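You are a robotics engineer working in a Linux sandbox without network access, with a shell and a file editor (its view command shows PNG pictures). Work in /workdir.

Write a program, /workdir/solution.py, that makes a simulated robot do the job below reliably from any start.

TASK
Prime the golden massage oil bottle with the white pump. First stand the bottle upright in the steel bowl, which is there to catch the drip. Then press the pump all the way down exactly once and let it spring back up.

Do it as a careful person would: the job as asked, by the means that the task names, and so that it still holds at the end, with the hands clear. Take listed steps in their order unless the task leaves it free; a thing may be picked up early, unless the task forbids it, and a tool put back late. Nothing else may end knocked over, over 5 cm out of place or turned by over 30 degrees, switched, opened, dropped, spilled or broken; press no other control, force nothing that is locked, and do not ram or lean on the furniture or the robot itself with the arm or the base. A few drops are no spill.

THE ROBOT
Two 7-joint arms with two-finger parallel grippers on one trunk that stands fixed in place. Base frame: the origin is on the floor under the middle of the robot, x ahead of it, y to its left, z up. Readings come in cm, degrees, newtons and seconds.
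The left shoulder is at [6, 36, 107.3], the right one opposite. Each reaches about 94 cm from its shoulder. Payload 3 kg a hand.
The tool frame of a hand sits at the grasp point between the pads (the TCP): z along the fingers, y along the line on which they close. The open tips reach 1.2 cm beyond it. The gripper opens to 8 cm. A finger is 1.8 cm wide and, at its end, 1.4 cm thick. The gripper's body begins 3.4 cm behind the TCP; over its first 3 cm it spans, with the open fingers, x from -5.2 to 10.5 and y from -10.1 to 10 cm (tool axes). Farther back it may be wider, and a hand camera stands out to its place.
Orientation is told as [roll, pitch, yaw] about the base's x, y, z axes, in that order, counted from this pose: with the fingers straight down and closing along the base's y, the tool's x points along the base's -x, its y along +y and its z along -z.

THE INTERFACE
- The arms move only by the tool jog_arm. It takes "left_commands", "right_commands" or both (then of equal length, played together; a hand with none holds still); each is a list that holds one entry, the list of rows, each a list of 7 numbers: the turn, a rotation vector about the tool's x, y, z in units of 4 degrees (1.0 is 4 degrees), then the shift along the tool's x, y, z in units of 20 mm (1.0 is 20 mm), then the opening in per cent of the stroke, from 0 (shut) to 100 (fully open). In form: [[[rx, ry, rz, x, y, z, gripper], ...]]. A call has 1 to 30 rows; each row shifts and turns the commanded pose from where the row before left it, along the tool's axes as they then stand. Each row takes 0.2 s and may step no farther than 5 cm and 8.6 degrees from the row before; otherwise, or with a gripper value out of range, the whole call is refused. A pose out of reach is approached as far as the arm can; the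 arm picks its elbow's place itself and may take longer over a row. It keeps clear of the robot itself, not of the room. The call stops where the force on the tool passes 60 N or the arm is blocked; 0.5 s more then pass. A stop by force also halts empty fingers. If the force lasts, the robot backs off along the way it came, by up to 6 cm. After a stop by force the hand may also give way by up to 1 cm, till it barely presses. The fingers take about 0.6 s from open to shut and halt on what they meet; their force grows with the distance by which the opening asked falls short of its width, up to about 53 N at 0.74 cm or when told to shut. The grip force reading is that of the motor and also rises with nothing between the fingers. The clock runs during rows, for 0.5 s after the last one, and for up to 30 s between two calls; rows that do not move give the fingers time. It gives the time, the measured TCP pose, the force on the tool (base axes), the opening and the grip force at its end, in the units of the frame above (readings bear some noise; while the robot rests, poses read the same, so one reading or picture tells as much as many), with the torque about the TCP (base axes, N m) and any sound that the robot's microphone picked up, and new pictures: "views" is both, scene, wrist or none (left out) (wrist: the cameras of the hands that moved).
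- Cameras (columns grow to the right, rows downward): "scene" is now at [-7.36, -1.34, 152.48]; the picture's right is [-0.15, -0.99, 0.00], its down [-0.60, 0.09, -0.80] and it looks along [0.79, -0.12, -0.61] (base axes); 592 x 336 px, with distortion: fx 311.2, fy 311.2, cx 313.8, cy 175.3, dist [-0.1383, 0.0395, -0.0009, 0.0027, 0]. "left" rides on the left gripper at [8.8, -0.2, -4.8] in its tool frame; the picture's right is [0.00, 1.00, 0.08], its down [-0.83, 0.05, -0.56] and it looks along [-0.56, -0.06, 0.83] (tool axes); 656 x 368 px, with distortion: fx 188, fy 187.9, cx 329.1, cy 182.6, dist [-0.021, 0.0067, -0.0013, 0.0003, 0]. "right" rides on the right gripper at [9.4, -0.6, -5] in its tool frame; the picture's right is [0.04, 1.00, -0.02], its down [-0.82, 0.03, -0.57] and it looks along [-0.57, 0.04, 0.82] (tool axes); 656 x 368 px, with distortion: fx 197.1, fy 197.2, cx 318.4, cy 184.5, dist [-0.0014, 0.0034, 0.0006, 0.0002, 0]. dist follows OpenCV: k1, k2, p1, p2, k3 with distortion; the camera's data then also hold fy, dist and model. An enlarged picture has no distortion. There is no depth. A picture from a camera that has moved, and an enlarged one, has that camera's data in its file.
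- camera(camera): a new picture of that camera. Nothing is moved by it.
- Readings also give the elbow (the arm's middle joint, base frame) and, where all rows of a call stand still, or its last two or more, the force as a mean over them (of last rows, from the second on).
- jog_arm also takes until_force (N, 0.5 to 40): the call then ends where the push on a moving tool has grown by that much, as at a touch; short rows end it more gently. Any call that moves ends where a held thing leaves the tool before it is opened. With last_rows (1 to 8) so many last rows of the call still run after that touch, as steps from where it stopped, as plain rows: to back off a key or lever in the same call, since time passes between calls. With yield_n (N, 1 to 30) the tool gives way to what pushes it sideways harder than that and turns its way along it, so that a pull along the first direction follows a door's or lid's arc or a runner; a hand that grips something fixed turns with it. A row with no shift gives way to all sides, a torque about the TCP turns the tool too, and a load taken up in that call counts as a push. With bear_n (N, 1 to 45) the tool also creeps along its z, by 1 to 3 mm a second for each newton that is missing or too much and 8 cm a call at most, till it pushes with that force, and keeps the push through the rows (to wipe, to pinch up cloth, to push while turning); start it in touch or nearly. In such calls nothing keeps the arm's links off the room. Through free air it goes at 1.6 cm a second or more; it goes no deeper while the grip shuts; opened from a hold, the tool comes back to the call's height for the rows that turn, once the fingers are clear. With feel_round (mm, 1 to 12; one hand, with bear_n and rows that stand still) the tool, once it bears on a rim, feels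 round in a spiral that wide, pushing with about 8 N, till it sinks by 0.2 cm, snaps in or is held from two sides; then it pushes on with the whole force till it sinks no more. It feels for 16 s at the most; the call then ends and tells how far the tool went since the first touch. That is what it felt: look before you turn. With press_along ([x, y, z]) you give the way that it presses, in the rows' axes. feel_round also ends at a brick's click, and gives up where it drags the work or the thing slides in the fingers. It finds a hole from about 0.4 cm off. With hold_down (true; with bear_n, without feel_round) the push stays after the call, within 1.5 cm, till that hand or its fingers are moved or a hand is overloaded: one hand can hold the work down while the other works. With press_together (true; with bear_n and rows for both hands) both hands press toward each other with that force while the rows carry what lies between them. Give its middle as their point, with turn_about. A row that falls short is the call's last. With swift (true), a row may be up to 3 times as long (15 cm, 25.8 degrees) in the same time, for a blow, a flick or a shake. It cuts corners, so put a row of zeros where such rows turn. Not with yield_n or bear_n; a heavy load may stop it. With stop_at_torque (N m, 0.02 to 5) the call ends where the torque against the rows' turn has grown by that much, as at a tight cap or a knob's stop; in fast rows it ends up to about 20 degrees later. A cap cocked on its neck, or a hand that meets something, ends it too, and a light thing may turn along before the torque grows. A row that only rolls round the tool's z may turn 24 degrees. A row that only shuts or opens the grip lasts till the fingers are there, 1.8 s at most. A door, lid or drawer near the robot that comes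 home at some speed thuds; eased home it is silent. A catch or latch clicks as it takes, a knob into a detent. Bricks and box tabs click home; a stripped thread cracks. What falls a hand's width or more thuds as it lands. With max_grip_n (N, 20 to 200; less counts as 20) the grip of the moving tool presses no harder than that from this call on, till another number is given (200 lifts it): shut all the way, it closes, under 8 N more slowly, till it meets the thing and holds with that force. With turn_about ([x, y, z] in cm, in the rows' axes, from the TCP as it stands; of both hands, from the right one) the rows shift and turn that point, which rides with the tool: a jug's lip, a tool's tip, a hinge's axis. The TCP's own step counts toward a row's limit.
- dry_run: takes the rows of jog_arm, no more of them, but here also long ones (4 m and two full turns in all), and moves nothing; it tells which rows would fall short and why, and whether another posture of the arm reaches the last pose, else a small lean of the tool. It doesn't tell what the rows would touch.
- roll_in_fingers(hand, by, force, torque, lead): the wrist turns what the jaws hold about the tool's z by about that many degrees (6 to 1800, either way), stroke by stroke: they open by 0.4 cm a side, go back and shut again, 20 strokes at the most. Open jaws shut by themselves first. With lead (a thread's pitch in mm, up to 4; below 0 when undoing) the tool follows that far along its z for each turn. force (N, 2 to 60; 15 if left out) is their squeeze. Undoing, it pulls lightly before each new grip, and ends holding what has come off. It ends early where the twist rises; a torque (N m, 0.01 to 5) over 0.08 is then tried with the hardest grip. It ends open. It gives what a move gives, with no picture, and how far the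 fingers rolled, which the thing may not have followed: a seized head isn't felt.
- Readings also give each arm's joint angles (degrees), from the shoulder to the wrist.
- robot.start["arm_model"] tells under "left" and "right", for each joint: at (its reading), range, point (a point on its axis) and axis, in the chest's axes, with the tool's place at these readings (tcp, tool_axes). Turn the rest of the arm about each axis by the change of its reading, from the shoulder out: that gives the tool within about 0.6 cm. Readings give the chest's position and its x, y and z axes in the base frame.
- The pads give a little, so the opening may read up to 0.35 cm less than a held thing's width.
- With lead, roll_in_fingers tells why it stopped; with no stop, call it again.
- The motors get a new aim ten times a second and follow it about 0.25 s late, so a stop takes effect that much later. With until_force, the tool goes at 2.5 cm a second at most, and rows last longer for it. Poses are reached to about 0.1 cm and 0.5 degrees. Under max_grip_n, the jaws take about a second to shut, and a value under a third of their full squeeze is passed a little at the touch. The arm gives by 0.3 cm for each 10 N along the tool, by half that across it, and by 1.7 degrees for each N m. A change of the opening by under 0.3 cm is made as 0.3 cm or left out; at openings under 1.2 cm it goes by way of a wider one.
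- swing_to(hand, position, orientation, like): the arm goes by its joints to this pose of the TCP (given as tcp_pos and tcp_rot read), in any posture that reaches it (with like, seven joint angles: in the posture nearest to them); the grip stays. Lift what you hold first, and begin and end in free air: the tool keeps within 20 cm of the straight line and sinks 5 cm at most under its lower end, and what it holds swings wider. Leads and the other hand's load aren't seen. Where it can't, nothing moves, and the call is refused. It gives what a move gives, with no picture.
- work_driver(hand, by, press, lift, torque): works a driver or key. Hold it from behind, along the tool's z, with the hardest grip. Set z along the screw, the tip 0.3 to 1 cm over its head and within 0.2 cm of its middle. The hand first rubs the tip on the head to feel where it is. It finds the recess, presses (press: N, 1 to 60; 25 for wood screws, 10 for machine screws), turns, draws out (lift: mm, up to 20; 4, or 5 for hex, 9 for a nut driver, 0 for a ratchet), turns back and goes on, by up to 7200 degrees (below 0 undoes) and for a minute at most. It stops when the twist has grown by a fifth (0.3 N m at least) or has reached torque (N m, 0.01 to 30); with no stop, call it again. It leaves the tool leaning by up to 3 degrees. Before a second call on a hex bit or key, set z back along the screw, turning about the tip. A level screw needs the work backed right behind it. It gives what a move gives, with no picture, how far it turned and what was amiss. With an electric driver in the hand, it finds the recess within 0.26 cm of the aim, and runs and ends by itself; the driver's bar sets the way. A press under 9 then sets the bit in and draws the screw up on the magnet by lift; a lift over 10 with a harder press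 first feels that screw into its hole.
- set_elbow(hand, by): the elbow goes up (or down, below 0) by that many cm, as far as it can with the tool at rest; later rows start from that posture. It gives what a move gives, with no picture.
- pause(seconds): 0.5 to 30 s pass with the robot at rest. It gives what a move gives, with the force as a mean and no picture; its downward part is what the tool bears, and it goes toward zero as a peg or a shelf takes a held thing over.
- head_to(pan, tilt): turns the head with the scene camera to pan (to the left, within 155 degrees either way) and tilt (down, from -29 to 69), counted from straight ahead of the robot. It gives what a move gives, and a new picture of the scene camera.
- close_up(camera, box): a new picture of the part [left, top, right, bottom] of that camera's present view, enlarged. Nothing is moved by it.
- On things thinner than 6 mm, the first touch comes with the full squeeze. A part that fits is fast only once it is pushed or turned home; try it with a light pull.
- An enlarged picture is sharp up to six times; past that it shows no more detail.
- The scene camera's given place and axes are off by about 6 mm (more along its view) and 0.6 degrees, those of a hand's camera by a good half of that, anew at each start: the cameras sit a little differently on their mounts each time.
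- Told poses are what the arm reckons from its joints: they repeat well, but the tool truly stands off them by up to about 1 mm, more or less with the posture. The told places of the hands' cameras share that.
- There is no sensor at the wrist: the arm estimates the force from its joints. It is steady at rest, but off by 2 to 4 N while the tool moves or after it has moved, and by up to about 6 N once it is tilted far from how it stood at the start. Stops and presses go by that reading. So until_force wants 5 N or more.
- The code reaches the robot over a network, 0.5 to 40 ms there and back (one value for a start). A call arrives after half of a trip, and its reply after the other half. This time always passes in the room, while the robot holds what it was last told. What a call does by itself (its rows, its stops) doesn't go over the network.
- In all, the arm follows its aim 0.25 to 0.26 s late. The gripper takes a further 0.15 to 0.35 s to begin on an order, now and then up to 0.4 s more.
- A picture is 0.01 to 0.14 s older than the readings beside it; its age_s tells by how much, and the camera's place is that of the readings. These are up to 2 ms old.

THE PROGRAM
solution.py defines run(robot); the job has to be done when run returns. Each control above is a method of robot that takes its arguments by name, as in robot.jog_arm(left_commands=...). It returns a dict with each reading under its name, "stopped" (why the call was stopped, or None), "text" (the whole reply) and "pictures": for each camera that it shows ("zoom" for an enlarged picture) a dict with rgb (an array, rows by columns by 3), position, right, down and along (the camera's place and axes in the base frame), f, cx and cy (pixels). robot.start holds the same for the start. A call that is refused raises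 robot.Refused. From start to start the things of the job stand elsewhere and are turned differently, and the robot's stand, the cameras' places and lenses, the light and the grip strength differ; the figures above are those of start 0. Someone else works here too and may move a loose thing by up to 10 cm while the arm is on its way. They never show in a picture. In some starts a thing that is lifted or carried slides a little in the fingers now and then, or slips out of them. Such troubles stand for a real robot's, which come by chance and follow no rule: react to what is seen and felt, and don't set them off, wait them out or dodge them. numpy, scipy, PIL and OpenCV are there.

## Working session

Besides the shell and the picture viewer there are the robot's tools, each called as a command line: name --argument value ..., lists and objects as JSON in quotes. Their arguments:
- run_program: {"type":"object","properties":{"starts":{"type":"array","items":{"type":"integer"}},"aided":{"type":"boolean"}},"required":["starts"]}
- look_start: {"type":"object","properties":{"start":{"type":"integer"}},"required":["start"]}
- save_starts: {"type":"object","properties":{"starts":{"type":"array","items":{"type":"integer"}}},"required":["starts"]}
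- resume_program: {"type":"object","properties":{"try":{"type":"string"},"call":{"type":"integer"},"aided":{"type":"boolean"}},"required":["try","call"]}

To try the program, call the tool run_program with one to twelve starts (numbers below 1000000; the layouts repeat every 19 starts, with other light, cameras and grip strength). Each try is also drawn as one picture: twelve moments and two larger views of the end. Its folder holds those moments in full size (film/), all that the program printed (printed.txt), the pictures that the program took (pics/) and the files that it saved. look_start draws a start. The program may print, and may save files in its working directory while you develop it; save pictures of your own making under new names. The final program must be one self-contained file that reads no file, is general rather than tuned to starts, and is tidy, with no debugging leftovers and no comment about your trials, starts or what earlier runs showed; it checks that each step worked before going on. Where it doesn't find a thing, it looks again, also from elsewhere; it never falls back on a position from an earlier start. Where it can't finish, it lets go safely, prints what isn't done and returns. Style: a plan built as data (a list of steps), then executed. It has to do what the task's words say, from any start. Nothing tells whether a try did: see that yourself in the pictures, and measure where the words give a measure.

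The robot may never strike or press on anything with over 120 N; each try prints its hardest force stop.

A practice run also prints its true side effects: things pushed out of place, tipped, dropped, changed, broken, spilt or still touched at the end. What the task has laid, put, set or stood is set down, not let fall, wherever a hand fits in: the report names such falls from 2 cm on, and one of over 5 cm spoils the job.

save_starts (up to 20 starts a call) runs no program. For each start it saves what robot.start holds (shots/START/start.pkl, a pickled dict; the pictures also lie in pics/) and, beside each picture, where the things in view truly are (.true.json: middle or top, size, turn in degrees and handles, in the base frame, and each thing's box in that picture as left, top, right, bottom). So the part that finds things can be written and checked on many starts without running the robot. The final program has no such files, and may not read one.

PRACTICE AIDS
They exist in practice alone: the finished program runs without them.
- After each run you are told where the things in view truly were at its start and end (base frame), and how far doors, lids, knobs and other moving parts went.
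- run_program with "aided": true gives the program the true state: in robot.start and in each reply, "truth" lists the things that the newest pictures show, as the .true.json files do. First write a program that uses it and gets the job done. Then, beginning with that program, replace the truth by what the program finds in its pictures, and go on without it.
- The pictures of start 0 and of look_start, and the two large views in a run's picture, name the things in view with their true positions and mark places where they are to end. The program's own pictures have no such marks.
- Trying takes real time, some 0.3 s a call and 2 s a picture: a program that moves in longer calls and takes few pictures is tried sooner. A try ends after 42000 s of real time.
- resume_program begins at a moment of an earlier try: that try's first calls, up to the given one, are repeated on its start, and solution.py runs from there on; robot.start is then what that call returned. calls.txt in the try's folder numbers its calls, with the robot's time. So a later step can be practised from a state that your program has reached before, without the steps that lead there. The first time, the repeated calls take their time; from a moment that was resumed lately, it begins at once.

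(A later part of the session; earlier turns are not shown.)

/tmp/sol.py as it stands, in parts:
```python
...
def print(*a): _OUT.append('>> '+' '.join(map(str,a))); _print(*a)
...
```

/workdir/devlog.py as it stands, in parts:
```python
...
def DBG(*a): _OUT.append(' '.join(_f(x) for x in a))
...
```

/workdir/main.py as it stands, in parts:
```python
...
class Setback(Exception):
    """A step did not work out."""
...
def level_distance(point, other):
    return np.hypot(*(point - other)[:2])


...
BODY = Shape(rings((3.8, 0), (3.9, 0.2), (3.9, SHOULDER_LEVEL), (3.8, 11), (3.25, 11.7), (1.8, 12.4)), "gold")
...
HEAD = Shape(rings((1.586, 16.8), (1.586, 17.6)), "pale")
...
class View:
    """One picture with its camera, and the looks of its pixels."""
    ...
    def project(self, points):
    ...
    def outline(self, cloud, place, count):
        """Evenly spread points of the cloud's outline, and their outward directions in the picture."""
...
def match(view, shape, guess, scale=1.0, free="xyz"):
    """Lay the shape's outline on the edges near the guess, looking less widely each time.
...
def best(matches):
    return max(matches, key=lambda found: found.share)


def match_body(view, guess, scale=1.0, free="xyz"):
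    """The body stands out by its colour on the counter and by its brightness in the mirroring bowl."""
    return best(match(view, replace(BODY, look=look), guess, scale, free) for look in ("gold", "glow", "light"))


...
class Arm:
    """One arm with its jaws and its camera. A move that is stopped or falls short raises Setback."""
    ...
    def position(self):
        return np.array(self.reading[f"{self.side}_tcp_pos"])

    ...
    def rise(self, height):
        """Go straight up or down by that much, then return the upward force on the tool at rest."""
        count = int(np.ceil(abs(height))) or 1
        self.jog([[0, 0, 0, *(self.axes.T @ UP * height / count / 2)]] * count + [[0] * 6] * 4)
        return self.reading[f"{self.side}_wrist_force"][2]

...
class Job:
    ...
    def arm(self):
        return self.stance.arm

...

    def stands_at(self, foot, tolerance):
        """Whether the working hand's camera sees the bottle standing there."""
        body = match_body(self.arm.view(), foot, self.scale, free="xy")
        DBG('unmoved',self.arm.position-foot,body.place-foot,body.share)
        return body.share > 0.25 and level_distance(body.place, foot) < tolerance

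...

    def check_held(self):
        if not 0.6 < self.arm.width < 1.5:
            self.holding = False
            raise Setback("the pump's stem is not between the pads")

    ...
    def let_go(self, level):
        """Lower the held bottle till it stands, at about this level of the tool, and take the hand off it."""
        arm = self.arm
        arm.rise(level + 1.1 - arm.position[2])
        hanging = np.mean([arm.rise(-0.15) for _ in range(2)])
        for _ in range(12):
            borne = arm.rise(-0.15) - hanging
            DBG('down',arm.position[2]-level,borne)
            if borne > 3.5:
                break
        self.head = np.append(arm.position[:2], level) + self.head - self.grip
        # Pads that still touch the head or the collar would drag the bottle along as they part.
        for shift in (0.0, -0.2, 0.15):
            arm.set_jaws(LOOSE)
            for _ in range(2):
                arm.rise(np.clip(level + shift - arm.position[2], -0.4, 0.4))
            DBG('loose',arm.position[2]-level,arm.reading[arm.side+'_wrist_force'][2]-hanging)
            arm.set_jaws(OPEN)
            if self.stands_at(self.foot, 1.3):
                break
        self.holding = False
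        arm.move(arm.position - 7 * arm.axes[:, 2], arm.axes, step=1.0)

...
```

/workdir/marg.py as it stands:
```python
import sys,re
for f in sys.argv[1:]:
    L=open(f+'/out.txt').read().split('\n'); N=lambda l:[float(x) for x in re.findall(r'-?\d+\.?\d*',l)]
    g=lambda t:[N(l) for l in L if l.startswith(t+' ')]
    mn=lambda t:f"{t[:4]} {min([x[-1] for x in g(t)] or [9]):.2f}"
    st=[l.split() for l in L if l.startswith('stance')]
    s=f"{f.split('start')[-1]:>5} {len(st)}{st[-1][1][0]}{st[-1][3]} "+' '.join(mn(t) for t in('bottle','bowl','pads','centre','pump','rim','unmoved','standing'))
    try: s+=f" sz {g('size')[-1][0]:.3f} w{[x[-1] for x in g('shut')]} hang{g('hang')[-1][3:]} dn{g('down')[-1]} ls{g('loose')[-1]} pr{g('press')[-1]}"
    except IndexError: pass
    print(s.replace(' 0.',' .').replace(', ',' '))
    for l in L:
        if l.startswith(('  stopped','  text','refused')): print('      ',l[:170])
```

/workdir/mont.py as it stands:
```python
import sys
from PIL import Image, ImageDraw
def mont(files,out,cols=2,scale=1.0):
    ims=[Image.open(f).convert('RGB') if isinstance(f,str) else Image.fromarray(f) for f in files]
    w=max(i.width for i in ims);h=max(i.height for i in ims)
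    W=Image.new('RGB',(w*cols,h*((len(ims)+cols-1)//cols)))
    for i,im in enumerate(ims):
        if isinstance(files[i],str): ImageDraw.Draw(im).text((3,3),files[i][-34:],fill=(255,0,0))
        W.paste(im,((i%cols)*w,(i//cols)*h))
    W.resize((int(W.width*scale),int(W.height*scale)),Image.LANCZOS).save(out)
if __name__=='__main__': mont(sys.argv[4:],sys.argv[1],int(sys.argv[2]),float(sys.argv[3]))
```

```bash
cd /workdir && python marg.py runs/020_*; grep -hE '^stance' runs/020_start2010/out.txt runs/020_start2002/out.txt; cat runs/020_start2010/printed.txt; ls runs/020_start2010 runs/020_start2010/film; grep -hE '^(##|>>|unmoved|pump)' runs/020_start2001/out.txt | head -24
```

```text
 2000 2r34 bott .86 bowl .78 pads .81 cent .97 pump .92 rim .59 unmo .49 stan .52 sz 1.002 w[0.94] hang[-0.7 -0.33 .58 .92] dn[-0.06 5.9] ls[-0.01 6.0] pr[1.25 49.1]
 2001 4l22 bott .55 bowl .67 pads .70 cent .68 pump .92 rim .67 unmo .18 stan .49 sz 1.002 w[0.9] hang[-1.14 .76 .44 .9] dn[-0.0 5.1] ls[0.01 5.9] pr[1.2 19.35]
 2002 2l22 bott .72 bowl .62 pads .48 cent .96 pump .93 rim .65 unmo .42 stan .51 sz .998 w[0.93] hang[-2.53 2.98 .72 1.05] dn[0.33 3.8] ls[-0.14 5.0] pr[1.2 37.6]
 2003 4r40 bott .89 bowl .69 pads .30 cent .77 pump .92 rim .59 unmo .17 stan .51 sz 1.004 w[0.93] hang[-0.62 -0.48 .58 .93] dn[-0.05 4.6] ls[-0.05 8.0] pr[1.25 21.8]
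 2004 2l34 bott .71 bowl .73 pads .77 cent .88 pump .92 rim .58 unmo .34 stan .51 sz .999 w[0.9] hang[0.1 .3 .48 .9] dn[-0.06 5.05] ls[-0.03 5.95] pr[1.25 36.65]
 2005 2r28 bott .87 bowl .76 pads .92 cent .96 pump .93 rim .60 unmo .42 stan .50 sz 1.013 w[0.89] hang[-1.42 -0.13 .59 .89] dn[-0.06 7.3] ls[-0.09 7.5] pr[1.33 52.35]
 2006 2l28 bott .74 bowl .73 pads .68 cent .96 pump .92 rim .62 unmo .33 stan .53 sz 1.000 w[0.93] hang[-1.03 1.45 .41 .93] dn[0.02 4.3] ls[-0.03 6.3] pr[1.24 31.9]
 2007 2r28 bott .88 bowl .80 pads .82 cent .94 pump .92 rim .60 unmo .32 stan .47 sz 1.001 w[0.9] hang[-0.95 -0.82 .62 .9] dn[0.08 5.6] ls[-0.02 6.3] pr[1.26 41.1]
 2008 2r28 bott .52 bowl .79 pads .93 cent .94 pump .92 rim .64 unmo .34 stan .54 sz 1.001 w[0.9] hang[-0.97 -0.49 .38 .9] dn[-0.02 8.4] ls[-0.1 6.8] pr[1.36 42.2]
 2009 2r34 bott .72 bowl .78 pads .70 cent .95 pump .92 rim .60 unmo .41 stan .49 sz 1.006 w[0.92] hang[-1.31 -1.12 .36 .92] dn[-0.04 3.6] ls[-0.06 4.9] pr[1.2 14.15]
 2010 2r22 bott .69 bowl .79 pads .67 cent .96 pump .93 rim .63 unmo .30 stan .50 sz 1.002 w[0.94] hang[0.27 -0.51 .59 .94] dn[0.11 5.1] ls[-0.01 6.4] pr[1.25 42.1]
 2011 2r28 bott .75 bowl .71 pads .91 cent .96 pump .92 rim .65 unmo .44 stan .49 sz .997 w[0.92] hang[-2.55 -0.84 .64 1.08] dn[0.18 5.15] ls[0.0 6.25] pr[1.27 32.35]
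stance right 29.16 28 None [-0.10 0.10 29.70 101.90 -0.40 50.00 -179.10]
stance right 74.28 22 265.00 [-46.20 7.90 80.50 98.30 -10.50 58.50 -173.20]
stance left -17.34 28 None [-52.30 9.60 73.80 101.10 -13.20 48.60 -171.90]
stance left -58.28 22 110.00 [-41.30 17.20 68.30 91.40 -20.50 60.70 -168.80]
Done: the bottle stands in the bowl, and its pump was pressed once and is up again.
runs/020_start2010:
calls.txt
film
film.png
log.pkl
out.txt
pics
printed.txt
solution.py

runs/020_start2010/film:
00_0s.png
01_12s.png
02_13s.png
03_26s.png
04_38s.png
05_50s.png
06_62s.png
07_74s.png
08_85s.png
09_103s.png
10_115s.png
11_128s.png
## 2 find the bottle and the bowl
## 9 see which way the nozzle points
pump [80.68 14.45 108.05] 0.925
## 14 make a hand ready for the grip
## 17 measure the bowl from above
## 19 measure the bottle from above
pump [80.68 14.49 108.02] 0.925
pump [80.69 14.46 108.02] 0.925
## 26 grip the stem of the pump
unmoved [-2.34 0.74 21.42] [0.02 -0.00 0.00] 0.77
unmoved [-1.79 0.49 20.01] [-1.66 1.69 0.00] 0.18
>> Could not grip the stem of the pump: the bottle has been moved.
## 31 free the hand
## 33 see which way the nozzle points
pump [73.09 10.58 108.03] 0.925
## 40 make a hand ready for the grip
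## 49 measure the bowl from above
## 51 measure the bottle from above
pump [73.12 10.57 108.03] 0.925
pump [73.12 10.53 108.01] 0.917
## 58 grip the stem of the pump
unmoved [-2.37 0.70 21.46] [0.06 -0.00 0.00] 0.77
unmoved [-1.79 0.55 20.04] [0.05 0.01 0.00] 0.63
unmoved [-1.41 0.38 19.13] [0.04 0.00 0.00] 0.61
```

```bash
cd /workdir && for s in 2005 2000; do grep -hE '^press' runs/020_start$s/out.txt | tail -n 7 | tr '\n' ';'; echo; done; for f in runs/01[348]_*/out.txt runs/020_*/out.txt; do grep -A3 '## .* press the pump' $f | grep -h '^unmoved' | awk '{printf "%s ", $NF}'; done; echo; grep -h '^pads' runs/020_start200[23]/out.txt;  grep -h '^floor' runs/01[348]_*/out.txt runs/020_*/out.txt | awk '{printf "%s ", $NF}'
```

```text
press 0.86 26.55;press 0.973 29.25;press 1.10 33.25;press 1.23 36.85;press 1.32 40.75;press 1.33 46.65;press 1.33 52.35;
press 0.67 22.70;press 0.80 26.40;press 0.946 30.00;press 1.086 33.80;press 1.22 36.90;press 1.27 41.90;press 1.25 49.10;
0.62 0.38 0.78 0.44 0.72 0.38 0.51 0.60 0.42 0.45 0.40 0.68 0.56 0.43 0.47 0.38 0.70 0.46 0.47 0.47 0.41 0.38 0.41 0.50 0.30 0.53 0.51 0.42 0.45 0.33 0.32 0.37 0.51 0.30 0.49 
pads left [0.07 0.20 -0.46] 0.76
pads left [-0.18 0.02 -0.26] 0.48
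pads left [0.07 0.22 -0.45] 0.72
pads right [-0.10 -0.55 -0.29] 0.76
pads right [-0.07 -0.52 -0.29] 0.76
pads right [-0.39 -0.30 -0.08] 0.30
pads right [-0.06 -0.53 -0.29] 0.969
1.000 0.983 1.000 1.000 1.000 1.000 1.000 1.000 1.000 1.000 1.000 0.975 0.983 1.000 1.000 1.000 0.983 1.000 0.992 0.983 1.000 0.992 1.000 1.000 1.000 1.000 1.000 1.000 1.000 1.000 1.000 1.000 1.000 1.000 0.983 1.000 1.000 1.000 1.000 1.000 1.000 1.000 1.000 0.975 0.975 1.000 1.000 0.967 0.975 
```

```bash
cd /workdir && cat > t10.py <<'E'
import pickle,numpy as np,glob,re,cv2
import main as M
from mont import mont
N=lambda l:[float(x) for x in re.findall(r'-?\d+\.?\d*',l)]
D=[]
for f in sorted(glob.glob('runs/01[348]_*/')+glob.glob('runs/020_*/')):
    T=open(f+'out.txt').read().split('\n')
    k=[i for i,l in enumerate(T) if l.startswith('##') and 'press the pump' in l]
    if not k: continue
    k=k[-1]; n=int(T[k].split()[1]); head=np.array(N([l for l in T[:k] if l.startswith('pump')][-1])[:3])
    L=pickle.load(open(f+'log.pkl','rb')); e=[e for e in L if int(e['tag'])==n+2][0]; side=e['cam']
    err=np.array(N([l for l in T if l.startswith('pads '+side)][-1])[:3])
    ax=M.Rotation.from_euler('xyz',e['r'][side+'_tcp_rot'],degrees=True).as_matrix()@M.Arm.ZERO_POSE
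    D.append((f,e['pic'],ax@err,head-17.9*M.UP))
pickle.dump(D,open('prepress.pkl','wb'))
R=[]
for f,p,off,foot in D:
    v=M.View(p,off); m=M.match_body(v,foot,1,'xy'); im=cv2.resize(p['rgb'],None,fx=2,fy=2)
    pts,_=v.outline(M.BODY.cloud,m.place,40)
    for q in v.project(pts+m.place): cv2.circle(im,tuple(int(2*a+.5) for a in q),1,(255,0,0),-1)
    c=(v.project(foot+[0,0,10])*2).astype(int); im=cv2.getRectSubPix(im,(400,400),(float(c[0]),float(c[1])))
    R.append((m.share,f,im))
R.sort(key=lambda r:r[0]); print([(round(r[0],2),r[1][9:]) for r in R[:6]]); mont([r[2] for r in R[:6]],'pics/m_pre.png',3,1.0)
E
python t10.py
```

```text
[(np.float64(0.3), 'start2001/'), (np.float64(0.3), 'start2010/'), (np.float64(0.32), 'start2007/'), (np.float64(0.32), 'start2006/'), (np.float64(0.37), 'start2008/'), (np.float64(0.38), 'start12/')]
```

View /workdir/pics/m_pre.png

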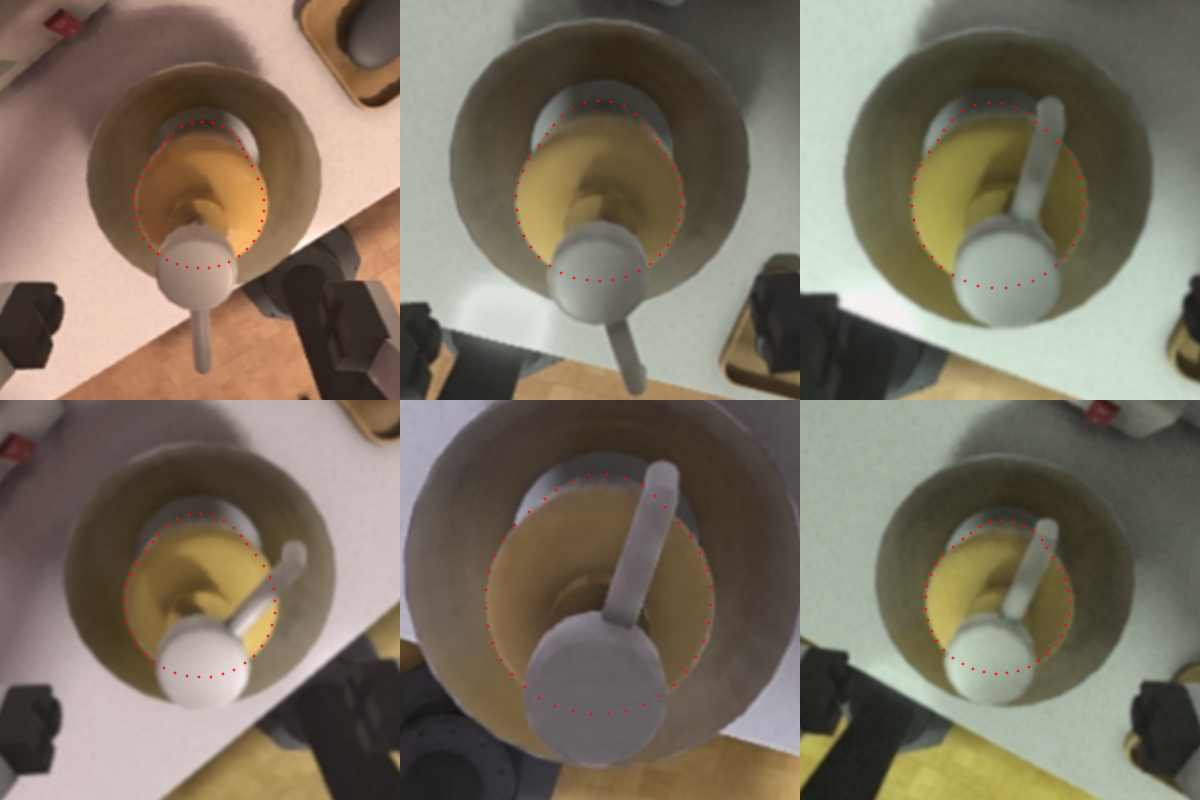

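```bash
cd /workdir && cat > t11.py <<'E'
import pickle,numpy as np
import main as M
D=pickle.load(open('prepress.pkl','rb')); rng=np.random.default_rng(0)
np.set_printoptions(precision=2,suppress=True,linewidth=200)
for name,sh in (('pale',M.HEAD),('pale2',M.replace(M.HEAD,shiny=True)),('light2',M.replace(M.HEAD,look='light',shiny=True)),('rim',M.RIM)):
    A=[];B=[]
    for f,p,off,foot in D:
        v=M.View(p,off); ft=foot-(name=='rim')*.5*M.UP; m=M.match(v,sh,ft,1,'xy'); A.append((m.share,M.level_distance(m.place,ft)))
        for k in range(6):
            a=rng.uniform(0,7); g=ft+rng.uniform(1.5,10)*np.array([np.cos(a),np.sin(a),0]); m=M.match(v,sh,g,1,'xy')
            if M.level_distance(m.place,g)<.7: B.append(m.share)
    A=np.array(A); print(name,np.sort(A[:,0])[:10],A[:,1].max(),'false',np.sort(B)[-6:])
E
python t11.py
```

```text
pale [0.37 0.38 0.46 0.46 0.51 0.52 0.55 0.55 0.59 0.66] 0.13636317239562865 false [0.17 0.19 0.21 0.24 0.26 0.32]
pale2 [0.37 0.38 0.46 0.46 0.51 0.52 0.55 0.55 0.59 0.65] 0.13636302747342405 false [0.33 0.33 0.33 0.38 0.45 0.45]
light2 [0.27 0.33 0.35 0.39 0.55 0.57 0.63 0.64 0.66 0.67] 0.5529688070431091 false [0.38 0.41 0.42 0.43 0.44 0.56]
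rim [0.65 0.65 0.65 0.66 0.66 0.68 0.72 0.72 0.74 0.76] 0.4055770991257866 false [0.17 0.17 0.17 0.19 0.19 0.25]
```

```bash
cd /workdir && sed -e "s/'press the pump' in l/'stands upright in the bowl' in l/; s/==n+2/==n-1/; s/for l in T\[:k\] if l.startswith('pump')\]\[-1\]/for l in T[k:] if l.startswith('pump')][1]/; s/prepress.pkl/release.pkl/; s/m_pre.png/m_rel.png/" t10.py > t12.py && python t12.py && sed 's/prepress.pkl/release.pkl/' t11.py | python -
```

```text
Traceback (most recent call last):
  File "/workdir/t12.py", line 11, in <module>
    L=pickle.load(open(f+'log.pkl','rb')); e=[e for e in L if int(e['tag'])==n-1][0]; side=e['cam']
                                             ~~~~~~~~~~~~~~~~~~~~~~~~~~~~~~~~~~~~^^^
IndexError: list index out of range
```

View /workdir/pics/m_rel.png

```text
The path /workdir/pics/m_rel.png does not exist. Please provide a valid path.
```

```bash
cd /workdir && sed -i "s/01\[348\]_/018_/" t12.py && python t12.py && sed 's/prepress.pkl/release.pkl/' t11.py | python - && python -c "
from PIL import Image
im=Image.open('pics/m_rel.png'); im.resize((900,600)).save('pics/m_rel.png')"
```

```text
[(np.float64(0.28), 'start2007/'), (np.float64(0.29), 'start114/'), (np.float64(0.31), 'start2001/'), (np.float64(0.32), 'start2010/'), (np.float64(0.34), 'start106/'), (np.float64(0.35), 'start2006/')]
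pale [0.   0.   0.19 0.23 0.25 0.32 0.34 0.35 0.35 0.36] 0.1547401678795497 false [0.11 0.12 0.15 0.15 0.15 0.2 ]
pale2 [0.   0.   0.19 0.23 0.25 0.32 0.35 0.35 0.36 0.36] 0.1547401678795497 false [0.18 0.21 0.23 0.25 0.29 0.29]
light2 [0.22 0.26 0.28 0.54 0.59 0.6  0.64 0.68 0.69 0.7 ] 0.2371978036036253 false [0.28 0.29 0.3  0.33 0.35 0.44]
rim [0.51 0.57 0.59 0.62 0.62 0.63 0.63 0.63 0.64 0.65] 0.3126343454410172 false [0.12 0.12 0.13 0.16 0.17 0.17]
```

View /workdir/pics/m_rel.png

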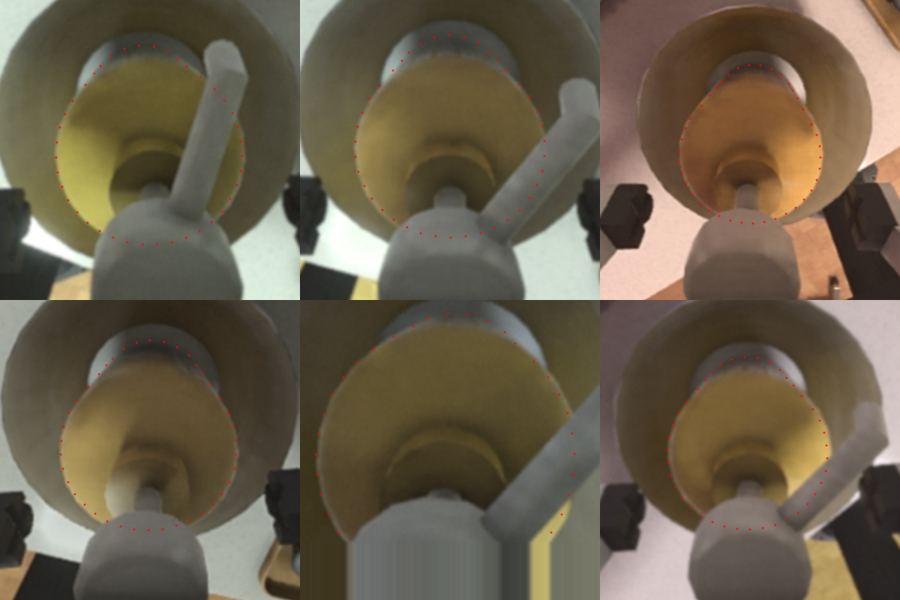

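```bash
cd /workdir && python - <<'E'
s=open('main.py').read()
old=s[s.index("    def stands_at(self"):s.index("    def check_held(self):")]
new='''    def seen_in_place(self, tolerance):
        """Whether the working hand's camera sees the bottle standing where it is thought to be."""
        view = self.arm.view()
        parts = [match_body(view, self.foot, self.scale, free="xy")]
        if self.in_bowl:  # there the body can blend into its mirror image
            parts.append(match(view, HEAD, self.foot, self.scale, free="xy"))
        DBG('unmoved',self.arm.position-self.foot,best(parts).place-self.foot,best(parts).share)
        return any(part.share > 0.25 and level_distance(part.place, self.foot) < tolerance for part in parts)

    def check_bottle_unmoved(self):
        if not self.seen_in_place(0.7):
            raise Setback("the bottle has been moved")

'''
s=s.replace(old,new).replace("self.stands_at(self.foot, 1.3)","self.seen_in_place(1.3)")
s=s.replace("""            borne = arm.rise(-0.15) - hanging
            DBG('down',arm.position[2]-level,borne)
            if borne > 3.5:
                break
""","""            borne = arm.rise(-0.15) - hanging
            DBG('down',arm.position[2]-level,borne)
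            if borne > 3.5:
                break
""")
open('main.py','w').write(s)
E
grep -n stands_at main.py; cat main.py devlog.py > solution.py; python -c "import solution"
```

```text
(no output)
```

run_program --starts '[2012,2013,2014,2015,2016,2017,2018,31001,31003,31005,31007,31009]'

```text
start 2012: the program ran to its end; ended at 129 s after 105 calls; force stops 0; side effects: none; picture: runs/021_start2012/film.png
truly, at the start (base frame, cm): massage oil bottle middle [62.0, 4.7, 97.0], turned 179.0 degrees; rinsing bowl middle [70.9, -11.2, 93.7], turned -180.0 degrees; massage oil pump middle [62.0, 5.3, 107.0], slid to -0.0 (shut 0.0, open 1.3)
truly, at the end (base frame, cm): massage oil bottle middle [70.9, -11.2, 97.5], turned 149.0 degrees; rinsing bowl middle [70.9, -11.2, 93.7], turned -180.0 degrees; massage oil pump middle [71.3, -10.6, 107.5], slid to -0.0 (shut 0.0, open 1.3); massage stone middle [65.8, -45.9, 91.5], turned 99.0 degrees; massage stone middle [66.5, -38.3, 91.5], turned 92.0 degrees; stone tray middle [66.2, -42.1, 90.8], turned 84.0 degrees; massage stone middle [65.0, -53.8, 91.7], turned 82.0 degrees; measuring jug middle [71.3, 24.6, 97.4], turned -119.0 degrees; massage stone middle [67.2, -30.3, 91.5], turned 89.0 degrees; stone heater dial middle [78.9, -43.2, 94.1], turned to 0.0 degrees (shut 0.0, open 140.0)
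truly, parts that move: massage oil pump slides from 0 (shut) to 13 (open) mm: -0 at the start, -0 to 13 on the way, -0 at the end; stone heater dial turns from 0 (shut) to 140 (open) degrees: 0 at the start, 0 to 0 on the way, 0 at the end; paraffin bath power switch turns from -7 (shut) to 7 (open) degrees: -7 at the start, -7 to -7 on the way, -7 at the end; paraffin bath lid turns from 0 (shut) to 92 (open) degrees: -0 at the start, -0 to -0 on the way, -0 at the end
Done: the bottle stands in the bowl, and its pump was pressed once and is up again.

start 2013: the program ran to its end; ended at 154 s after 135 calls; force stops 0; side effects: none; picture: runs/021_start2013/film.png
truly, at the start (base frame, cm): massage oil bottle middle [71.3, -5.3, 97.2], turned -171.0 degrees; rinsing bowl middle [63.9, -21.5, 93.9], turned -28.0 degrees; massage oil pump middle [71.2, -4.6, 107.2], slid to -0.0 (shut 0.0, open 1.3); measuring jug middle [66.2, 12.9, 97.6], turned -74.0 degrees
truly, at the end (base frame, cm): massage oil bottle middle [64.0, -21.3, 97.7], turned 155.0 degrees; rinsing bowl middle [63.9, -21.5, 93.9], turned -28.0 degrees; massage oil pump middle [64.3, -20.7, 107.7], slid to -0.0 (shut 0.0, open 1.3); massage stone middle [62.5, -47.8, 91.8], turned 84.0 degrees; massage stone middle [64.3, -40.0, 91.7], turned 81.0 degrees; massage stone middle [60.7, -55.2, 91.8], turned 91.0 degrees; stone tray middle [61.6, -51.5, 91.1], turned 76.0 degrees; stone heater dial middle [73.3, -53.3, 94.4], turned to 0.0 degrees (shut 0.0, open 140.0); massage stone middle [58.7, -63.0, 91.8], turned 74.0 degrees; measuring jug middle [66.2, 12.9, 97.6], turned -74.0 degrees
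truly, parts that move: massage oil pump slides from 0 (shut) to 13 (open) mm: -0 at the start, -0 to 13 on the way, -0 at the end; stone heater dial turns from 0 (shut) to 140 (open) degrees: 0 at the start, 0 to 0 on the way, 0 at the end; paraffin bath power switch turns from -7 (shut) to 7 (open) degrees: -7 at the start, -7 to -7 on the way, -7 at the end; paraffin bath lid turns from 0 (shut) to 92 (open) degrees: -0 at the start, -0 to -0 on the way, -0 at the end
Could not grip the stem of the pump: the bottle has been moved.
Done: the bottle stands in the bowl, and its pump was pressed once and is up again.

start 2014: the program ran to its end; ended at 123 s after 104 calls; force stops 0; side effects: none; picture: runs/021_start2014/film.png
truly, at the start (base frame, cm): massage oil bottle middle [71.1, 3.8, 97.7], turned 70.0 degrees; rinsing bowl middle [79.5, -12.3, 94.4], turned 69.0 degrees; massage oil pump middle [71.7, 3.6, 107.7], slid to -0.0 (shut 0.0, open 1.3)
truly, at the end (base frame, cm): massage oil bottle middle [79.4, -12.4, 98.2], turned 72.0 degrees; rinsing bowl middle [79.5, -12.3, 94.4], turned 69.0 degrees; massage oil pump middle [80.0, -12.6, 108.2], slid to -0.0 (shut 0.0, open 1.3); massage stone middle [74.6, -40.8, 92.4], turned 105.0 degrees; massage stone middle [73.0, -32.9, 92.2], turned 105.0 degrees; measuring jug middle [75.6, 23.5, 98.1], turned -38.0 degrees; massage stone middle [75.8, -48.3, 92.3], turned 114.0 degrees; stone tray middle [75.1, -44.6, 91.6], turned 99.0 degrees; massage stone middle [77.0, -56.2, 92.3], turned 97.0 degrees
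truly, parts that move: massage oil pump slides from 0 (shut) to 13 (open) mm: -0 at the start, -0 to 13 on the way, -0 at the end; paraffin bath power switch turns from -7 (shut) to 7 (open) degrees: -7 at the start, -7 to -7 on the way, -7 at the end; paraffin bath lid turns from 0 (shut) to 92 (open) degrees: -0 at the start, -0 to -0 on the way, -0 at the end; stone heater dial turns from 0 (shut) to 140 (open) degrees: 0 at the start, 0 to 0 on the way, 0 at the end
Done: the bottle stands in the bowl, and its pump was pressed once and is up again.

start 2015: the program ran to its end; ended at 126 s after 103 calls; force stops 0; side effects: none; picture: runs/021_start2015/film.png
truly, at the start (base frame, cm): massage oil bottle middle [76.4, 2.1, 97.4], turned -76.0 degrees; rinsing bowl middle [62.8, -11.8, 94.0], turned -75.0 degrees; massage oil pump middle [75.7, 1.9, 107.4], slid to -0.0 (shut 0.0, open 1.3); measuring jug middle [62.4, 19.4, 97.8], turned -38.0 degrees; massage stone middle [65.9, -34.4, 91.8], turned 109.0 degrees; massage stone middle [68.0, -42.1, 92.0], turned 112.0 degrees; stone heater dial middle [79.0, -42.9, 94.5], turned to 0.0 degrees (shut 0.0, open 140.0)
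truly, at the end (base frame, cm): massage oil bottle middle [62.7, -11.7, 97.9], turned -70.0 degrees; rinsing bowl middle [62.8, -11.7, 94.0], turned -75.0 degrees; massage oil pump middle [62.1, -11.9, 107.9], slid to -0.0 (shut 0.0, open 1.3); measuring jug middle [62.4, 19.4, 97.8], turned -38.0 degrees; massage stone middle [65.9, -34.4, 91.8], turned 109.0 degrees; massage stone middle [68.0, -42.1, 92.0], turned 112.0 degrees; massage stone middle [69.9, -49.5, 91.9], turned 119.0 degrees; stone tray middle [68.9, -45.8, 91.2], turned 104.0 degrees; stone heater dial middle [79.0, -42.9, 94.5], turned to 0.0 degrees (shut 0.0, open 140.0); massage stone middle [71.7, -57.3, 92.0], turned 102.0 degrees
truly, parts that move: massage oil pump slides from 0 (shut) to 13 (open) mm: -0 at the start, -0 to 13 on the way, -0 at the end; stone heater dial turns from 0 (shut) to 140 (open) degrees: 0 at the start, 0 to 0 on the way, 0 at the end; paraffin bath lid turns from 0 (shut) to 92 (open) degrees: -0 at the start, -0 to -0 on the way, -0 at the end; paraffin bath power switch turns from -7 (shut) to 7 (open) degrees: -7 at the start, -7 to -7 on the way, -7 at the end
Done: the bottle stands in the bowl, and its pump was pressed once and is up again.

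start 2016: the program ran to its end; ended at 128 s after 105 calls; force stops 0; side effects: none; picture: runs/021_start2016/film.png
truly, at the start (base frame, cm): massage oil bottle middle [61.2, 10.6, 98.6], turned -17.0 degrees; rinsing bowl middle [70.1, -5.5, 95.3], turned 22.0 degrees; massage oil pump middle [61.0, 9.9, 108.7], slid to -0.0 (shut 0.0, open 1.3); measuring jug middle [67.8, 29.9, 99.0], turned -64.0 degrees
truly, at the end (base frame, cm): massage oil bottle middle [70.0, -5.4, 99.1], turned -57.0 degrees; rinsing bowl middle [70.1, -5.4, 95.3], turned 22.0 degrees; massage oil pump middle [69.4, -5.7, 109.2], slid to -0.0 (shut 0.0, open 1.3); measuring jug middle [67.8, 29.9, 99.0], turned -64.0 degrees; massage stone middle [69.7, -37.0, 93.2], turned 111.0 degrees; massage stone middle [70.5, -45.0, 93.3], turned 94.0 degrees; massage stone middle [69.0, -29.5, 93.3], turned 102.0 degrees; stone tray middle [69.3, -33.3, 92.5], turned 96.0 degrees; massage stone middle [67.9, -21.5, 93.1], turned 101.0 degrees; stone heater dial middle [80.6, -34.6, 95.8], turned to 0.0 degrees (shut 0.0, open 140.0)
truly, parts that move: massage oil pump slides from 0 (shut) to 13 (open) mm: -0 at the start, -0 to 13 on the way, -0 at the end; stone heater dial turns from 0 (shut) to 140 (open) degrees: 0 at the start, 0 to 0 on the way, 0 at the end; paraffin bath power switch turns from -7 (shut) to 7 (open) degrees: -7 at the start, -7 to -7 on the way, -7 at the end; paraffin bath lid turns from 0 (shut) to 92 (open) degrees: -0 at the start, -0 to -0 on the way, -0 at the end
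Done: the bottle stands in the bowl, and its pump was pressed once and is up again.

start 2017: the program ran to its end; ended at 138 s after 111 calls; force stops 0; side effects: none; picture: runs/021_start2017/film.png
truly, at the start (base frame, cm): massage oil bottle middle [81.5, 3.1, 97.0], turned 56.0 degrees; rinsing bowl middle [79.3, -11.9, 93.7], turned 108.0 degrees; massage oil pump middle [82.1, 2.7, 107.0], slid to -0.0 (shut 0.0, open 1.3); massage stone middle [73.6, -32.6, 91.4], turned 99.0 degrees
truly, at the end (base frame, cm): massage oil bottle middle [79.2, -11.8, 97.5], turned 51.0 degrees; rinsing bowl middle [79.3, -11.9, 93.7], turned 108.0 degrees; massage oil pump middle [79.7, -12.2, 107.5], slid to -0.0 (shut 0.0, open 1.3); massage stone middle [74.2, -40.7, 91.6], turned 102.0 degrees; massage stone middle [74.9, -48.2, 91.5], turned 109.0 degrees; massage stone middle [73.6, -32.6, 91.4], turned 99.0 degrees; stone tray middle [74.6, -44.5, 90.8], turned 94.0 degrees; measuring jug middle [74.6, 17.3, 97.4], turned -31.0 degrees; massage stone middle [75.4, -56.3, 91.5], turned 92.0 degrees
truly, parts that move: massage oil pump slides from 0 (shut) to 13 (open) mm: -0 at the start, -0 to 13 on the way, -0 at the end; paraffin bath lid turns from 0 (shut) to 92 (open) degrees: -0 at the start, -0 to -0 on the way, -0 at the end; paraffin bath power switch turns from -7 (shut) to 7 (open) degrees: -7 at the start, -7 to -7 on the way, -7 at the end; stone heater dial turns from 0 (shut) to 140 (open) degrees: 0 at the start, 0 to 0 on the way, 0 at the end
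Done: the bottle stands in the bowl, and its pump was pressed once and is up again.

start 2018: the program ran to its end; ended at 131 s after 109 calls; force stops 0; side effects: none; picture: runs/021_start2018/film.png
truly, at the start (base frame, cm): massage oil bottle middle [78.1, 6.5, 96.9], turned 32.0 degrees; rinsing bowl middle [76.8, -9.7, 93.6], turned 114.0 degrees; massage oil pump middle [78.5, 6.0, 106.9], slid to -0.0 (shut 0.0, open 1.3); measuring jug middle [71.4, 25.3, 97.3], turned -69.0 degrees
truly, at the end (base frame, cm): massage oil bottle middle [76.8, -9.9, 97.4], turned 31.0 degrees; rinsing bowl middle [76.8, -9.7, 93.6], turned 114.0 degrees; massage oil pump middle [77.2, -10.4, 107.4], slid to -0.0 (shut 0.0, open 1.3); measuring jug middle [71.4, 25.3, 97.3], turned -69.0 degrees; massage stone middle [72.8, -36.2, 91.5], turned 113.0 degrees; massage stone middle [70.1, -28.5, 91.3], turned 112.0 degrees; massage stone middle [74.9, -43.4, 91.4], turned 122.0 degrees; stone tray middle [73.8, -39.8, 90.7], turned 107.0 degrees; massage stone middle [77.3, -51.1, 91.4], turned 105.0 degrees
truly, parts that move: massage oil pump slides from 0 (shut) to 13 (open) mm: -0 at the start, -0 to 13 on the way, -0 at the end; paraffin bath lid turns from 0 (shut) to 92 (open) degrees: -0 at the start, -0 to -0 on the way, -0 at the end; paraffin bath power switch turns from -7 (shut) to 7 (open) degrees: -7 at the start, -7 to -7 on the way, -7 at the end; stone heater dial turns from 0 (shut) to 140 (open) degrees: 0 at the start, 0 to 0 on the way, 0 at the end
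Done: the bottle stands in the bowl, and its pump was pressed once and is up again.

start 31001: the program ran to its end; ended at 124 s after 105 calls; force stops 0; side effects: none; picture: runs/021_start31001/film.png
truly, at the start (base frame, cm): massage oil bottle middle [70.6, 5.1, 98.8], turned 98.0 degrees; rinsing bowl middle [75.4, -9.4, 95.5], turned -89.0 degrees; massage oil pump middle [71.2, 5.2, 108.9], slid to -0.0 (shut 0.0, open 1.3)
truly, at the end (base frame, cm): massage oil bottle middle [75.4, -9.4, 99.3], turned 92.0 degrees; rinsing bowl middle [75.5, -9.3, 95.5], turned -89.0 degrees; massage oil pump middle [76.0, -9.4, 109.4], slid to -0.0 (shut 0.0, open 1.3); massage stone middle [68.0, -46.7, 93.4], turned 99.0 degrees; massage stone middle [68.9, -39.2, 93.5], turned 90.0 degrees; stone tray middle [68.3, -42.9, 92.7], turned 84.0 degrees; massage stone middle [67.1, -54.6, 93.5], turned 82.0 degrees; massage stone middle [69.4, -31.1, 93.3], turned 89.0 degrees; measuring jug middle [77.8, 23.6, 99.2], turned -21.0 degrees; stone heater dial middle [80.3, -44.5, 96.0], turned to 0.0 degrees (shut 0.0, open 140.0)
truly, parts that move: massage oil pump slides from 0 (shut) to 13 (open) mm: -0 at the start, -0 to 13 on the way, -0 at the end; stone heater dial turns from 0 (shut) to 140 (open) degrees: 0 at the start, 0 to 0 on the way, 0 at the end; paraffin bath power switch turns from -7 (shut) to 7 (open) degrees: -7 at the start, -7 to -7 on the way, -7 at the end; paraffin bath lid turns from 0 (shut) to 92 (open) degrees: -0 at the start, -0 to -0 on the way, -0 at the end
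Done: the bottle stands in the bowl, and its pump was pressed once and is up again.

start 31003: the program ran to its end; ended at 118 s after 101 calls; force stops 0; side effects: none; picture: runs/021_start31003/film.png
truly, at the start (base frame, cm): massage oil bottle middle [76.6, 9.5, 97.8], turned -163.0 degrees; rinsing bowl middle [79.9, -6.2, 94.5], turned 72.0 degrees; massage oil pump middle [76.5, 10.1, 107.8], slid to -0.0 (shut 0.0, open 1.3); massage stone middle [71.0, -23.9, 92.2], turned 100.0 degrees; massage stone middle [71.8, -31.9, 92.3], turned 103.0 degrees; stone tray middle [72.2, -35.7, 91.6], turned 95.0 degrees; massage stone middle [72.6, -39.5, 92.4], turned 110.0 degrees; massage stone middle [73.3, -47.5, 92.3], turned 93.0 degrees; stone heater dial middle [85.5, -38.1, 94.9], turned to 0.0 degrees (shut 0.0, open 140.0)
truly, at the end (base frame, cm): massage oil bottle middle [80.1, -6.2, 98.3], turned 161.0 degrees; rinsing bowl middle [79.9, -6.2, 94.5], turned 72.0 degrees; massage oil pump middle [80.3, -5.6, 108.3], slid to -0.0 (shut 0.0, open 1.3); massage stone middle [72.6, -39.5, 92.4], turned 110.0 degrees; measuring jug middle [74.0, 23.3, 98.2], turned -35.0 degrees; massage stone middle [73.3, -47.5, 92.3], turned 93.0 degrees; massage stone middle [71.8, -31.9, 92.3], turned 103.0 degrees; stone tray middle [72.2, -35.7, 91.6], turned 95.0 degrees; massage stone middle [71.0, -23.9, 92.2], turned 100.0 degrees
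truly, parts that move: massage oil pump slides from 0 (shut) to 13 (open) mm: -0 at the start, -0 to 13 on the way, -0 at the end; stone heater dial turns from 0 (shut) to 140 (open) degrees: 0 at the start, 0 to 0 on the way, 0 at the end; paraffin bath power switch turns from -7 (shut) to 7 (open) degrees: -7 at the start, -7 to -7 on the way, -7 at the end; paraffin bath lid turns from 0 (shut) to 92 (open) degrees: -0 at the start, -0 to -0 on the way, -0 at the end
Done: the bottle stands in the bowl, and its pump was pressed once and is up again.

start 31005: the program ran to its end; ended at 133 s after 106 calls; force stops 0; side effects: none; picture: runs/021_start31005/film.png
truly, at the start (base frame, cm): massage oil bottle middle [65.4, 13.1, 98.7], turned -163.0 degrees; rinsing bowl middle [65.9, -3.5, 95.4], turned 165.0 degrees; massage oil pump middle [65.2, 13.7, 108.7], slid to -0.0 (shut 0.0, open 1.3); massage stone middle [69.4, -20.8, 93.2], turned 94.0 degrees; massage stone middle [69.6, -28.9, 93.4], turned 94.0 degrees
truly, at the end (base frame, cm): massage oil bottle middle [65.8, -3.3, 99.2], turned 165.0 degrees; rinsing bowl middle [65.9, -3.5, 95.4], turned 165.0 degrees; massage oil pump middle [65.9, -2.7, 109.2], slid to -0.0 (shut 0.0, open 1.3); measuring jug middle [68.9, 28.7, 99.1], turned -83.0 degrees; massage stone middle [69.1, -44.3, 93.4], turned 86.0 degrees; massage stone middle [69.3, -36.4, 93.2], turned 103.0 degrees; stone tray middle [69.4, -32.6, 92.6], turned 89.0 degrees; massage stone middle [69.6, -28.9, 93.4], turned 94.0 degrees; stone heater dial middle [77.5, -34.6, 95.9], turned to 0.0 degrees (shut 0.0, open 140.0); massage stone middle [69.4, -20.8, 93.2], turned 94.0 degrees; treatment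 timer minute key middle [67.0, -67.0, 94.3], slid to -0.0 (shut 0.0, open 0.2); treatment timer clear key middle [67.2, -69.7, 94.3], slid to -0.0 (shut 0.0, open 0.2)
truly, parts that move: massage oil pump slides from 0 (shut) to 13 (open) mm: -0 at the start, -0 to 13 on the way, -0 at the end; stone heater dial turns from 0 (shut) to 140 (open) degrees: 0 at the start, 0 to 0 on the way, 0 at the end; treatment timer minute key slides from 0 (shut) to 2 (open) mm: -0 at the start, -0 to -0 on the way, -0 at the end; treatment timer clear key slides from 0 (shut) to 2 (open) mm: -0 at the start, -0 to -0 on the way, -0 at the end; paraffin bath power switch turns from -7 (shut) to 7 (open) degrees: -7 at the start, -7 to -7 on the way, -7 at the end; paraffin bath lid turns from 0 (shut) to 92 (open) degrees: -0 at the start, -0 to -0 on the way, -0 at the end
Done: the bottle stands in the bowl, and its pump was pressed once and is up again.

start 31007: the program ran to its end; ended at 124 s after 105 calls; force stops 0; side effects: none; picture: runs/021_start31007/film.png
truly, at the start (base frame, cm): massage oil bottle middle [71.3, -5.3, 97.2], turned -171.0 degrees; rinsing bowl middle [63.9, -21.5, 93.9], turned -28.0 degrees; massage oil pump middle [71.2, -4.6, 107.2], slid to -0.0 (shut 0.0, open 1.3); measuring jug middle [66.2, 12.9, 97.6], turned -74.0 degrees; massage stone middle [64.3, -40.0, 91.7], turned 81.0 degrees; massage stone middle [62.5, -47.8, 91.8], turned 84.0 degrees; stone tray middle [61.6, -51.5, 91.1], turned 76.0 degrees; massage stone middle [60.7, -55.2, 91.8], turned 91.0 degrees
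truly, at the end (base frame, cm): massage oil bottle middle [63.8, -21.4, 97.7], turned 152.0 degrees; rinsing bowl middle [63.9, -21.5, 93.9], turned -29.0 degrees; massage oil pump middle [64.1, -20.8, 107.7], slid to -0.0 (shut 0.0, open 1.3); massage stone middle [62.5, -47.8, 91.8], turned 84.0 degrees; massage stone middle [64.3, -40.0, 91.7], turned 81.0 degrees; massage stone middle [60.7, -55.2, 91.8], turned 91.0 degrees; stone tray middle [61.6, -51.5, 91.1], turned 76.0 degrees; stone heater dial middle [73.3, -53.3, 94.4], turned to 0.0 degrees (shut 0.0, open 140.0); massage stone middle [58.7, -63.0, 91.8], turned 74.0 degrees; measuring jug middle [66.2, 12.9, 97.6], turned -74.0 degrees
truly, parts that move: massage oil pump slides from 0 (shut) to 13 (open) mm: -0 at the start, -0 to 13 on the way, -0 at the end; stone heater dial turns from 0 (shut) to 140 (open) degrees: 0 at the start, 0 to 0 on the way, 0 at the end; paraffin bath power switch turns from -7 (shut) to 7 (open) degrees: -7 at the start, -7 to -7 on the way, -7 at the end; paraffin bath lid turns from 0 (shut) to 92 (open) degrees: -0 at the start, -0 to -0 on the way, -0 at the end
Done: the bottle stands in the bowl, and its pump was pressed once and is up again.

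start 31009: the program ran to its end; ended at 130 s after 104 calls; force stops 0; side effects: none; picture: runs/021_start31009/film.png
truly, at the start (base frame, cm): massage oil bottle middle [76.4, 2.1, 97.4], turned -76.0 degrees; rinsing bowl middle [62.8, -11.8, 94.0], turned -75.0 degrees; massage oil pump middle [75.7, 1.9, 107.4], slid to -0.0 (shut 0.0, open 1.3); massage stone middle [65.9, -34.4, 91.8], turned 109.0 degrees; massage stone middle [68.0, -42.1, 92.0], turned 112.0 degrees; measuring jug middle [62.4, 19.4, 97.8], turned -38.0 degrees; stone tray middle [68.9, -45.8, 91.2], turned 104.0 degrees; stone heater dial middle [79.0, -42.9, 94.5], turned to 0.0 degrees (shut 0.0, open 140.0); massage stone middle [69.9, -49.5, 91.9], turned 119.0 degrees
truly, at the end (base frame, cm): massage oil bottle middle [62.7, -11.8, 97.9], turned -71.0 degrees; rinsing bowl middle [62.8, -11.8, 94.0], turned -75.0 degrees; massage oil pump middle [62.1, -12.0, 107.9], slid to -0.0 (shut 0.0, open 1.3); measuring jug middle [62.4, 19.4, 97.8], turned -38.0 degrees; massage stone middle [65.9, -34.4, 91.8], turned 109.0 degrees; massage stone middle [68.0, -42.1, 92.0], turned 112.0 degrees; massage stone middle [69.9, -49.5, 91.9], turned 119.0 degrees; stone tray middle [68.9, -45.8, 91.2], turned 104.0 degrees; stone heater dial middle [79.0, -42.9, 94.5], turned to 0.0 degrees (shut 0.0, open 140.0); massage stone middle [71.7, -57.3, 92.0], turned 102.0 degrees
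truly, parts that move: massage oil pump slides from 0 (shut) to 13 (open) mm: -0 at the start, -0 to 13 on the way, -0 at the end; stone heater dial turns from 0 (shut) to 140 (open) degrees: 0 at the start, 0 to 0 on the way, 0 at the end; paraffin bath lid turns from 0 (shut) to 92 (open) degrees: -0 at the start, -0 to -0 on the way, -0 at the end; paraffin bath power switch turns from -7 (shut) to 7 (open) degrees: -7 at the start, -7 to -7 on the way, -7 at the end
Done: the bottle stands in the bowl, and its pump was pressed once and is up again.
```

```bash
cd /workdir && python marg.py runs/021_*; tail -n 32 runs/021_start2015/calls.txt | cut -c1-130 | head -n 22
```

```text
 2012 2r28 bott .86 bowl .72 pads .79 cent .97 pump .92 rim .60 unmo .39 stan .52 sz 1.003 w[0.89] hang[-0.9 -0.38 .47 .89] dn[-0.01 7.95] ls[0.0 7.05] pr[1.2 24.4]
 2013 4r34 bott .71 bowl .78 pads .72 cent .82 pump .93 rim .62 unmo .10 stan .55 sz 1.008 w[0.9] hang[-1.22 -1.54 .52 .87] dn[-0.03 4.75] ls[-0.1 6.35] pr[1.35 45.05]
 2014 2r28 bott .61 bowl .73 pads .90 cent .95 pump .92 rim .35 unmo .27 stan .52 sz 1.003 w[0.91] hang[-0.72 -0.39 .38 .91] dn[-0.03 7.2] ls[-0.0 5.7] pr[1.25 25.3]
 2015 2r22 bott .57 bowl .82 pads .77 cent .96 pump .93 rim .62 unmo .34 stan .62 sz 1.000 w[0.9] hang[-3.61 -2.08 .56 .98] dn[0.23 4.45] ls[0.02 4.25] pr[1.27 23.0]
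 2016 2r22 bott .56 bowl .78 pads .94 cent .96 pump .93 rim .62 unmo .48 stan .54 sz 1.003 w[0.9] hang[-0.37 -0.19 .58 .9] dn[-0.0 6.4] ls[-0.09 7.4] pr[1.23 34.8]
 2017 2l46 bott .68 bowl .64 pads .78 cent .94 pump .93 rim .47 unmo .51 stan .48 sz .997 w[0.88] hang[0.16 -0.22 .57 .88] dn[-0.02 4.4] ls[-0.01 5.5] pr[1.21 43.55]
 2018 2l34 bott .75 bowl .73 pads .94 cent .95 pump .92 rim .53 unmo .38 stan .53 sz 1.012 w[0.93] hang[-1.53 1.28 .41 .93] dn[-0.02 5.6] ls[-0.05 8.9] pr[1.22 44.35]
31001 2r28 bott .70 bowl .72 pads .72 cent .94 pump .92 rim .63 unmo .39 stan .49 sz 1.000 w[0.88] hang[-0.83 -0.09 .57 .88] dn[0.1 5.6] ls[-0.04 9.2] pr[1.18 34.8]
31003 2r34 bott .73 bowl .79 pads .89 cent .96 pump .93 rim .57 unmo .44 stan .47 sz .998 w[0.9] hang[-1.77 -0.92 .39 .9] dn[0.02 3.7] ls[-0.07 6.1] pr[1.16 16.5]
31005 2r28 bott .72 bowl .72 pads .57 cent .97 pump .92 rim .64 unmo .49 stan .54 sz 1.002 w[0.93] hang[-0.18 -0.77 .59 .93] dn[0.06 5.05] ls[-0.09 6.45] pr[1.3 36.9]
31007 2r34 bott .71 bowl .82 pads .88 cent .97 pump .92 rim .61 unmo .53 stan .57 sz 1.005 w[0.93] hang[-0.25 -0.63 .48 .93] dn[-0.03 6.2] ls[-0.0 3.9] pr[1.35 38.7]
31009 2r22 bott .56 bowl .78 pads .73 cent .96 pump .92 rim .60 unmo .42 stan .57 sz .999 w[0.93] hang[-0.47 -0.19 .38 .93] dn[-0.06 6.3] ls[-0.0 5.9] pr[1.2 19.4]
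72 85.0 s close_up
73 87.0 s jog_arm
74 87.0 s camera
75 89.3 s jog_arm
76 90.2 s jog_arm
77 91.7 s jog_arm
78 93.2 s jog_arm
79 94.7 s jog_arm
80 96.2 s jog_arm
81 97.7 s jog_arm
82 99.2 s jog_arm
83 100.7 s jog_arm
84 102.2 s jog_arm
85 103.7 s jog_arm
86 105.2 s jog_arm
87 106.8 s jog_arm
88 108.2 s jog_arm
89 109.8 s jog_arm
90 112.5 s jog_arm
91 114.2 s jog_arm
92 115.7 s jog_arm
93 115.7 s camera
```

```bash
cd /workdir && grep -E '^(##|rim|unmoved)' runs/021_start2014/out.txt | tail -n 22 | cut -c1-80; grep '^pads' runs/021_start31005/out.txt; python - <<'E'
import pickle
from mont import mont
L=pickle.load(open('runs/021_start2014/log.pkl','rb'))
E=[e for e in L if 44<int(e['tag'])<76 and not e['zoom']]
print([e['tag'] for e in E]); mont([e['pic']['rgb'] for e in E[:6]],'pics/m_2014.png',3,0.66)
E
```

```text
## 18 measure the bottle from above
## 25 grip the stem of the pump
unmoved [-2.87 -0.88 21.08] [0.00 0.03 0.00] 0.80
unmoved [-2.25 -0.67 19.83] [0.03 0.04 0.00] 0.70
unmoved [-1.83 -0.54 18.93] [0.03 0.06 0.00] 0.68
unmoved [-1.30 -0.43 18.02] [-0.00 0.05 0.00] 0.63
unmoved [-0.93 -0.27 17.19] [0.09 0.07 0.00] 0.61
unmoved [-0.50 -0.03 16.24] [-0.05 0.06 0.00] 0.47
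unmoved [0.07 -0.06 15.37] [0.07 0.08 0.00] 0.39
## 42 lift the bottle
## 44 stand the bottle in the bowl
rim [79.28 -12.26 90.68] 1.008 0.65
rim [79.29 -12.37 90.68] 1.015 0.35
unmoved [0.00 -0.02 15.38] [-0.02 -0.00 0.00] 0.27
## 66 check that the bottle stands upright in the bowl
rim [79.33 -12.21 90.68] 1.004 0.86
## 72 press the pump all the way down once
unmoved [0.23 0.08 21.38] [0.06 0.08 0.00] 0.55
## 92 check that the bottle still stands there
rim [79.30 -12.22 90.68] 1.004 0.85
## 98 check that the pump has sprung back
## 101 take the hand away
pads left [0.03 -0.15 -0.30] 0.57
pads right [-0.38 -0.01 0.26] 0.73
['46', '49', '65', '68', '71', '74']
```

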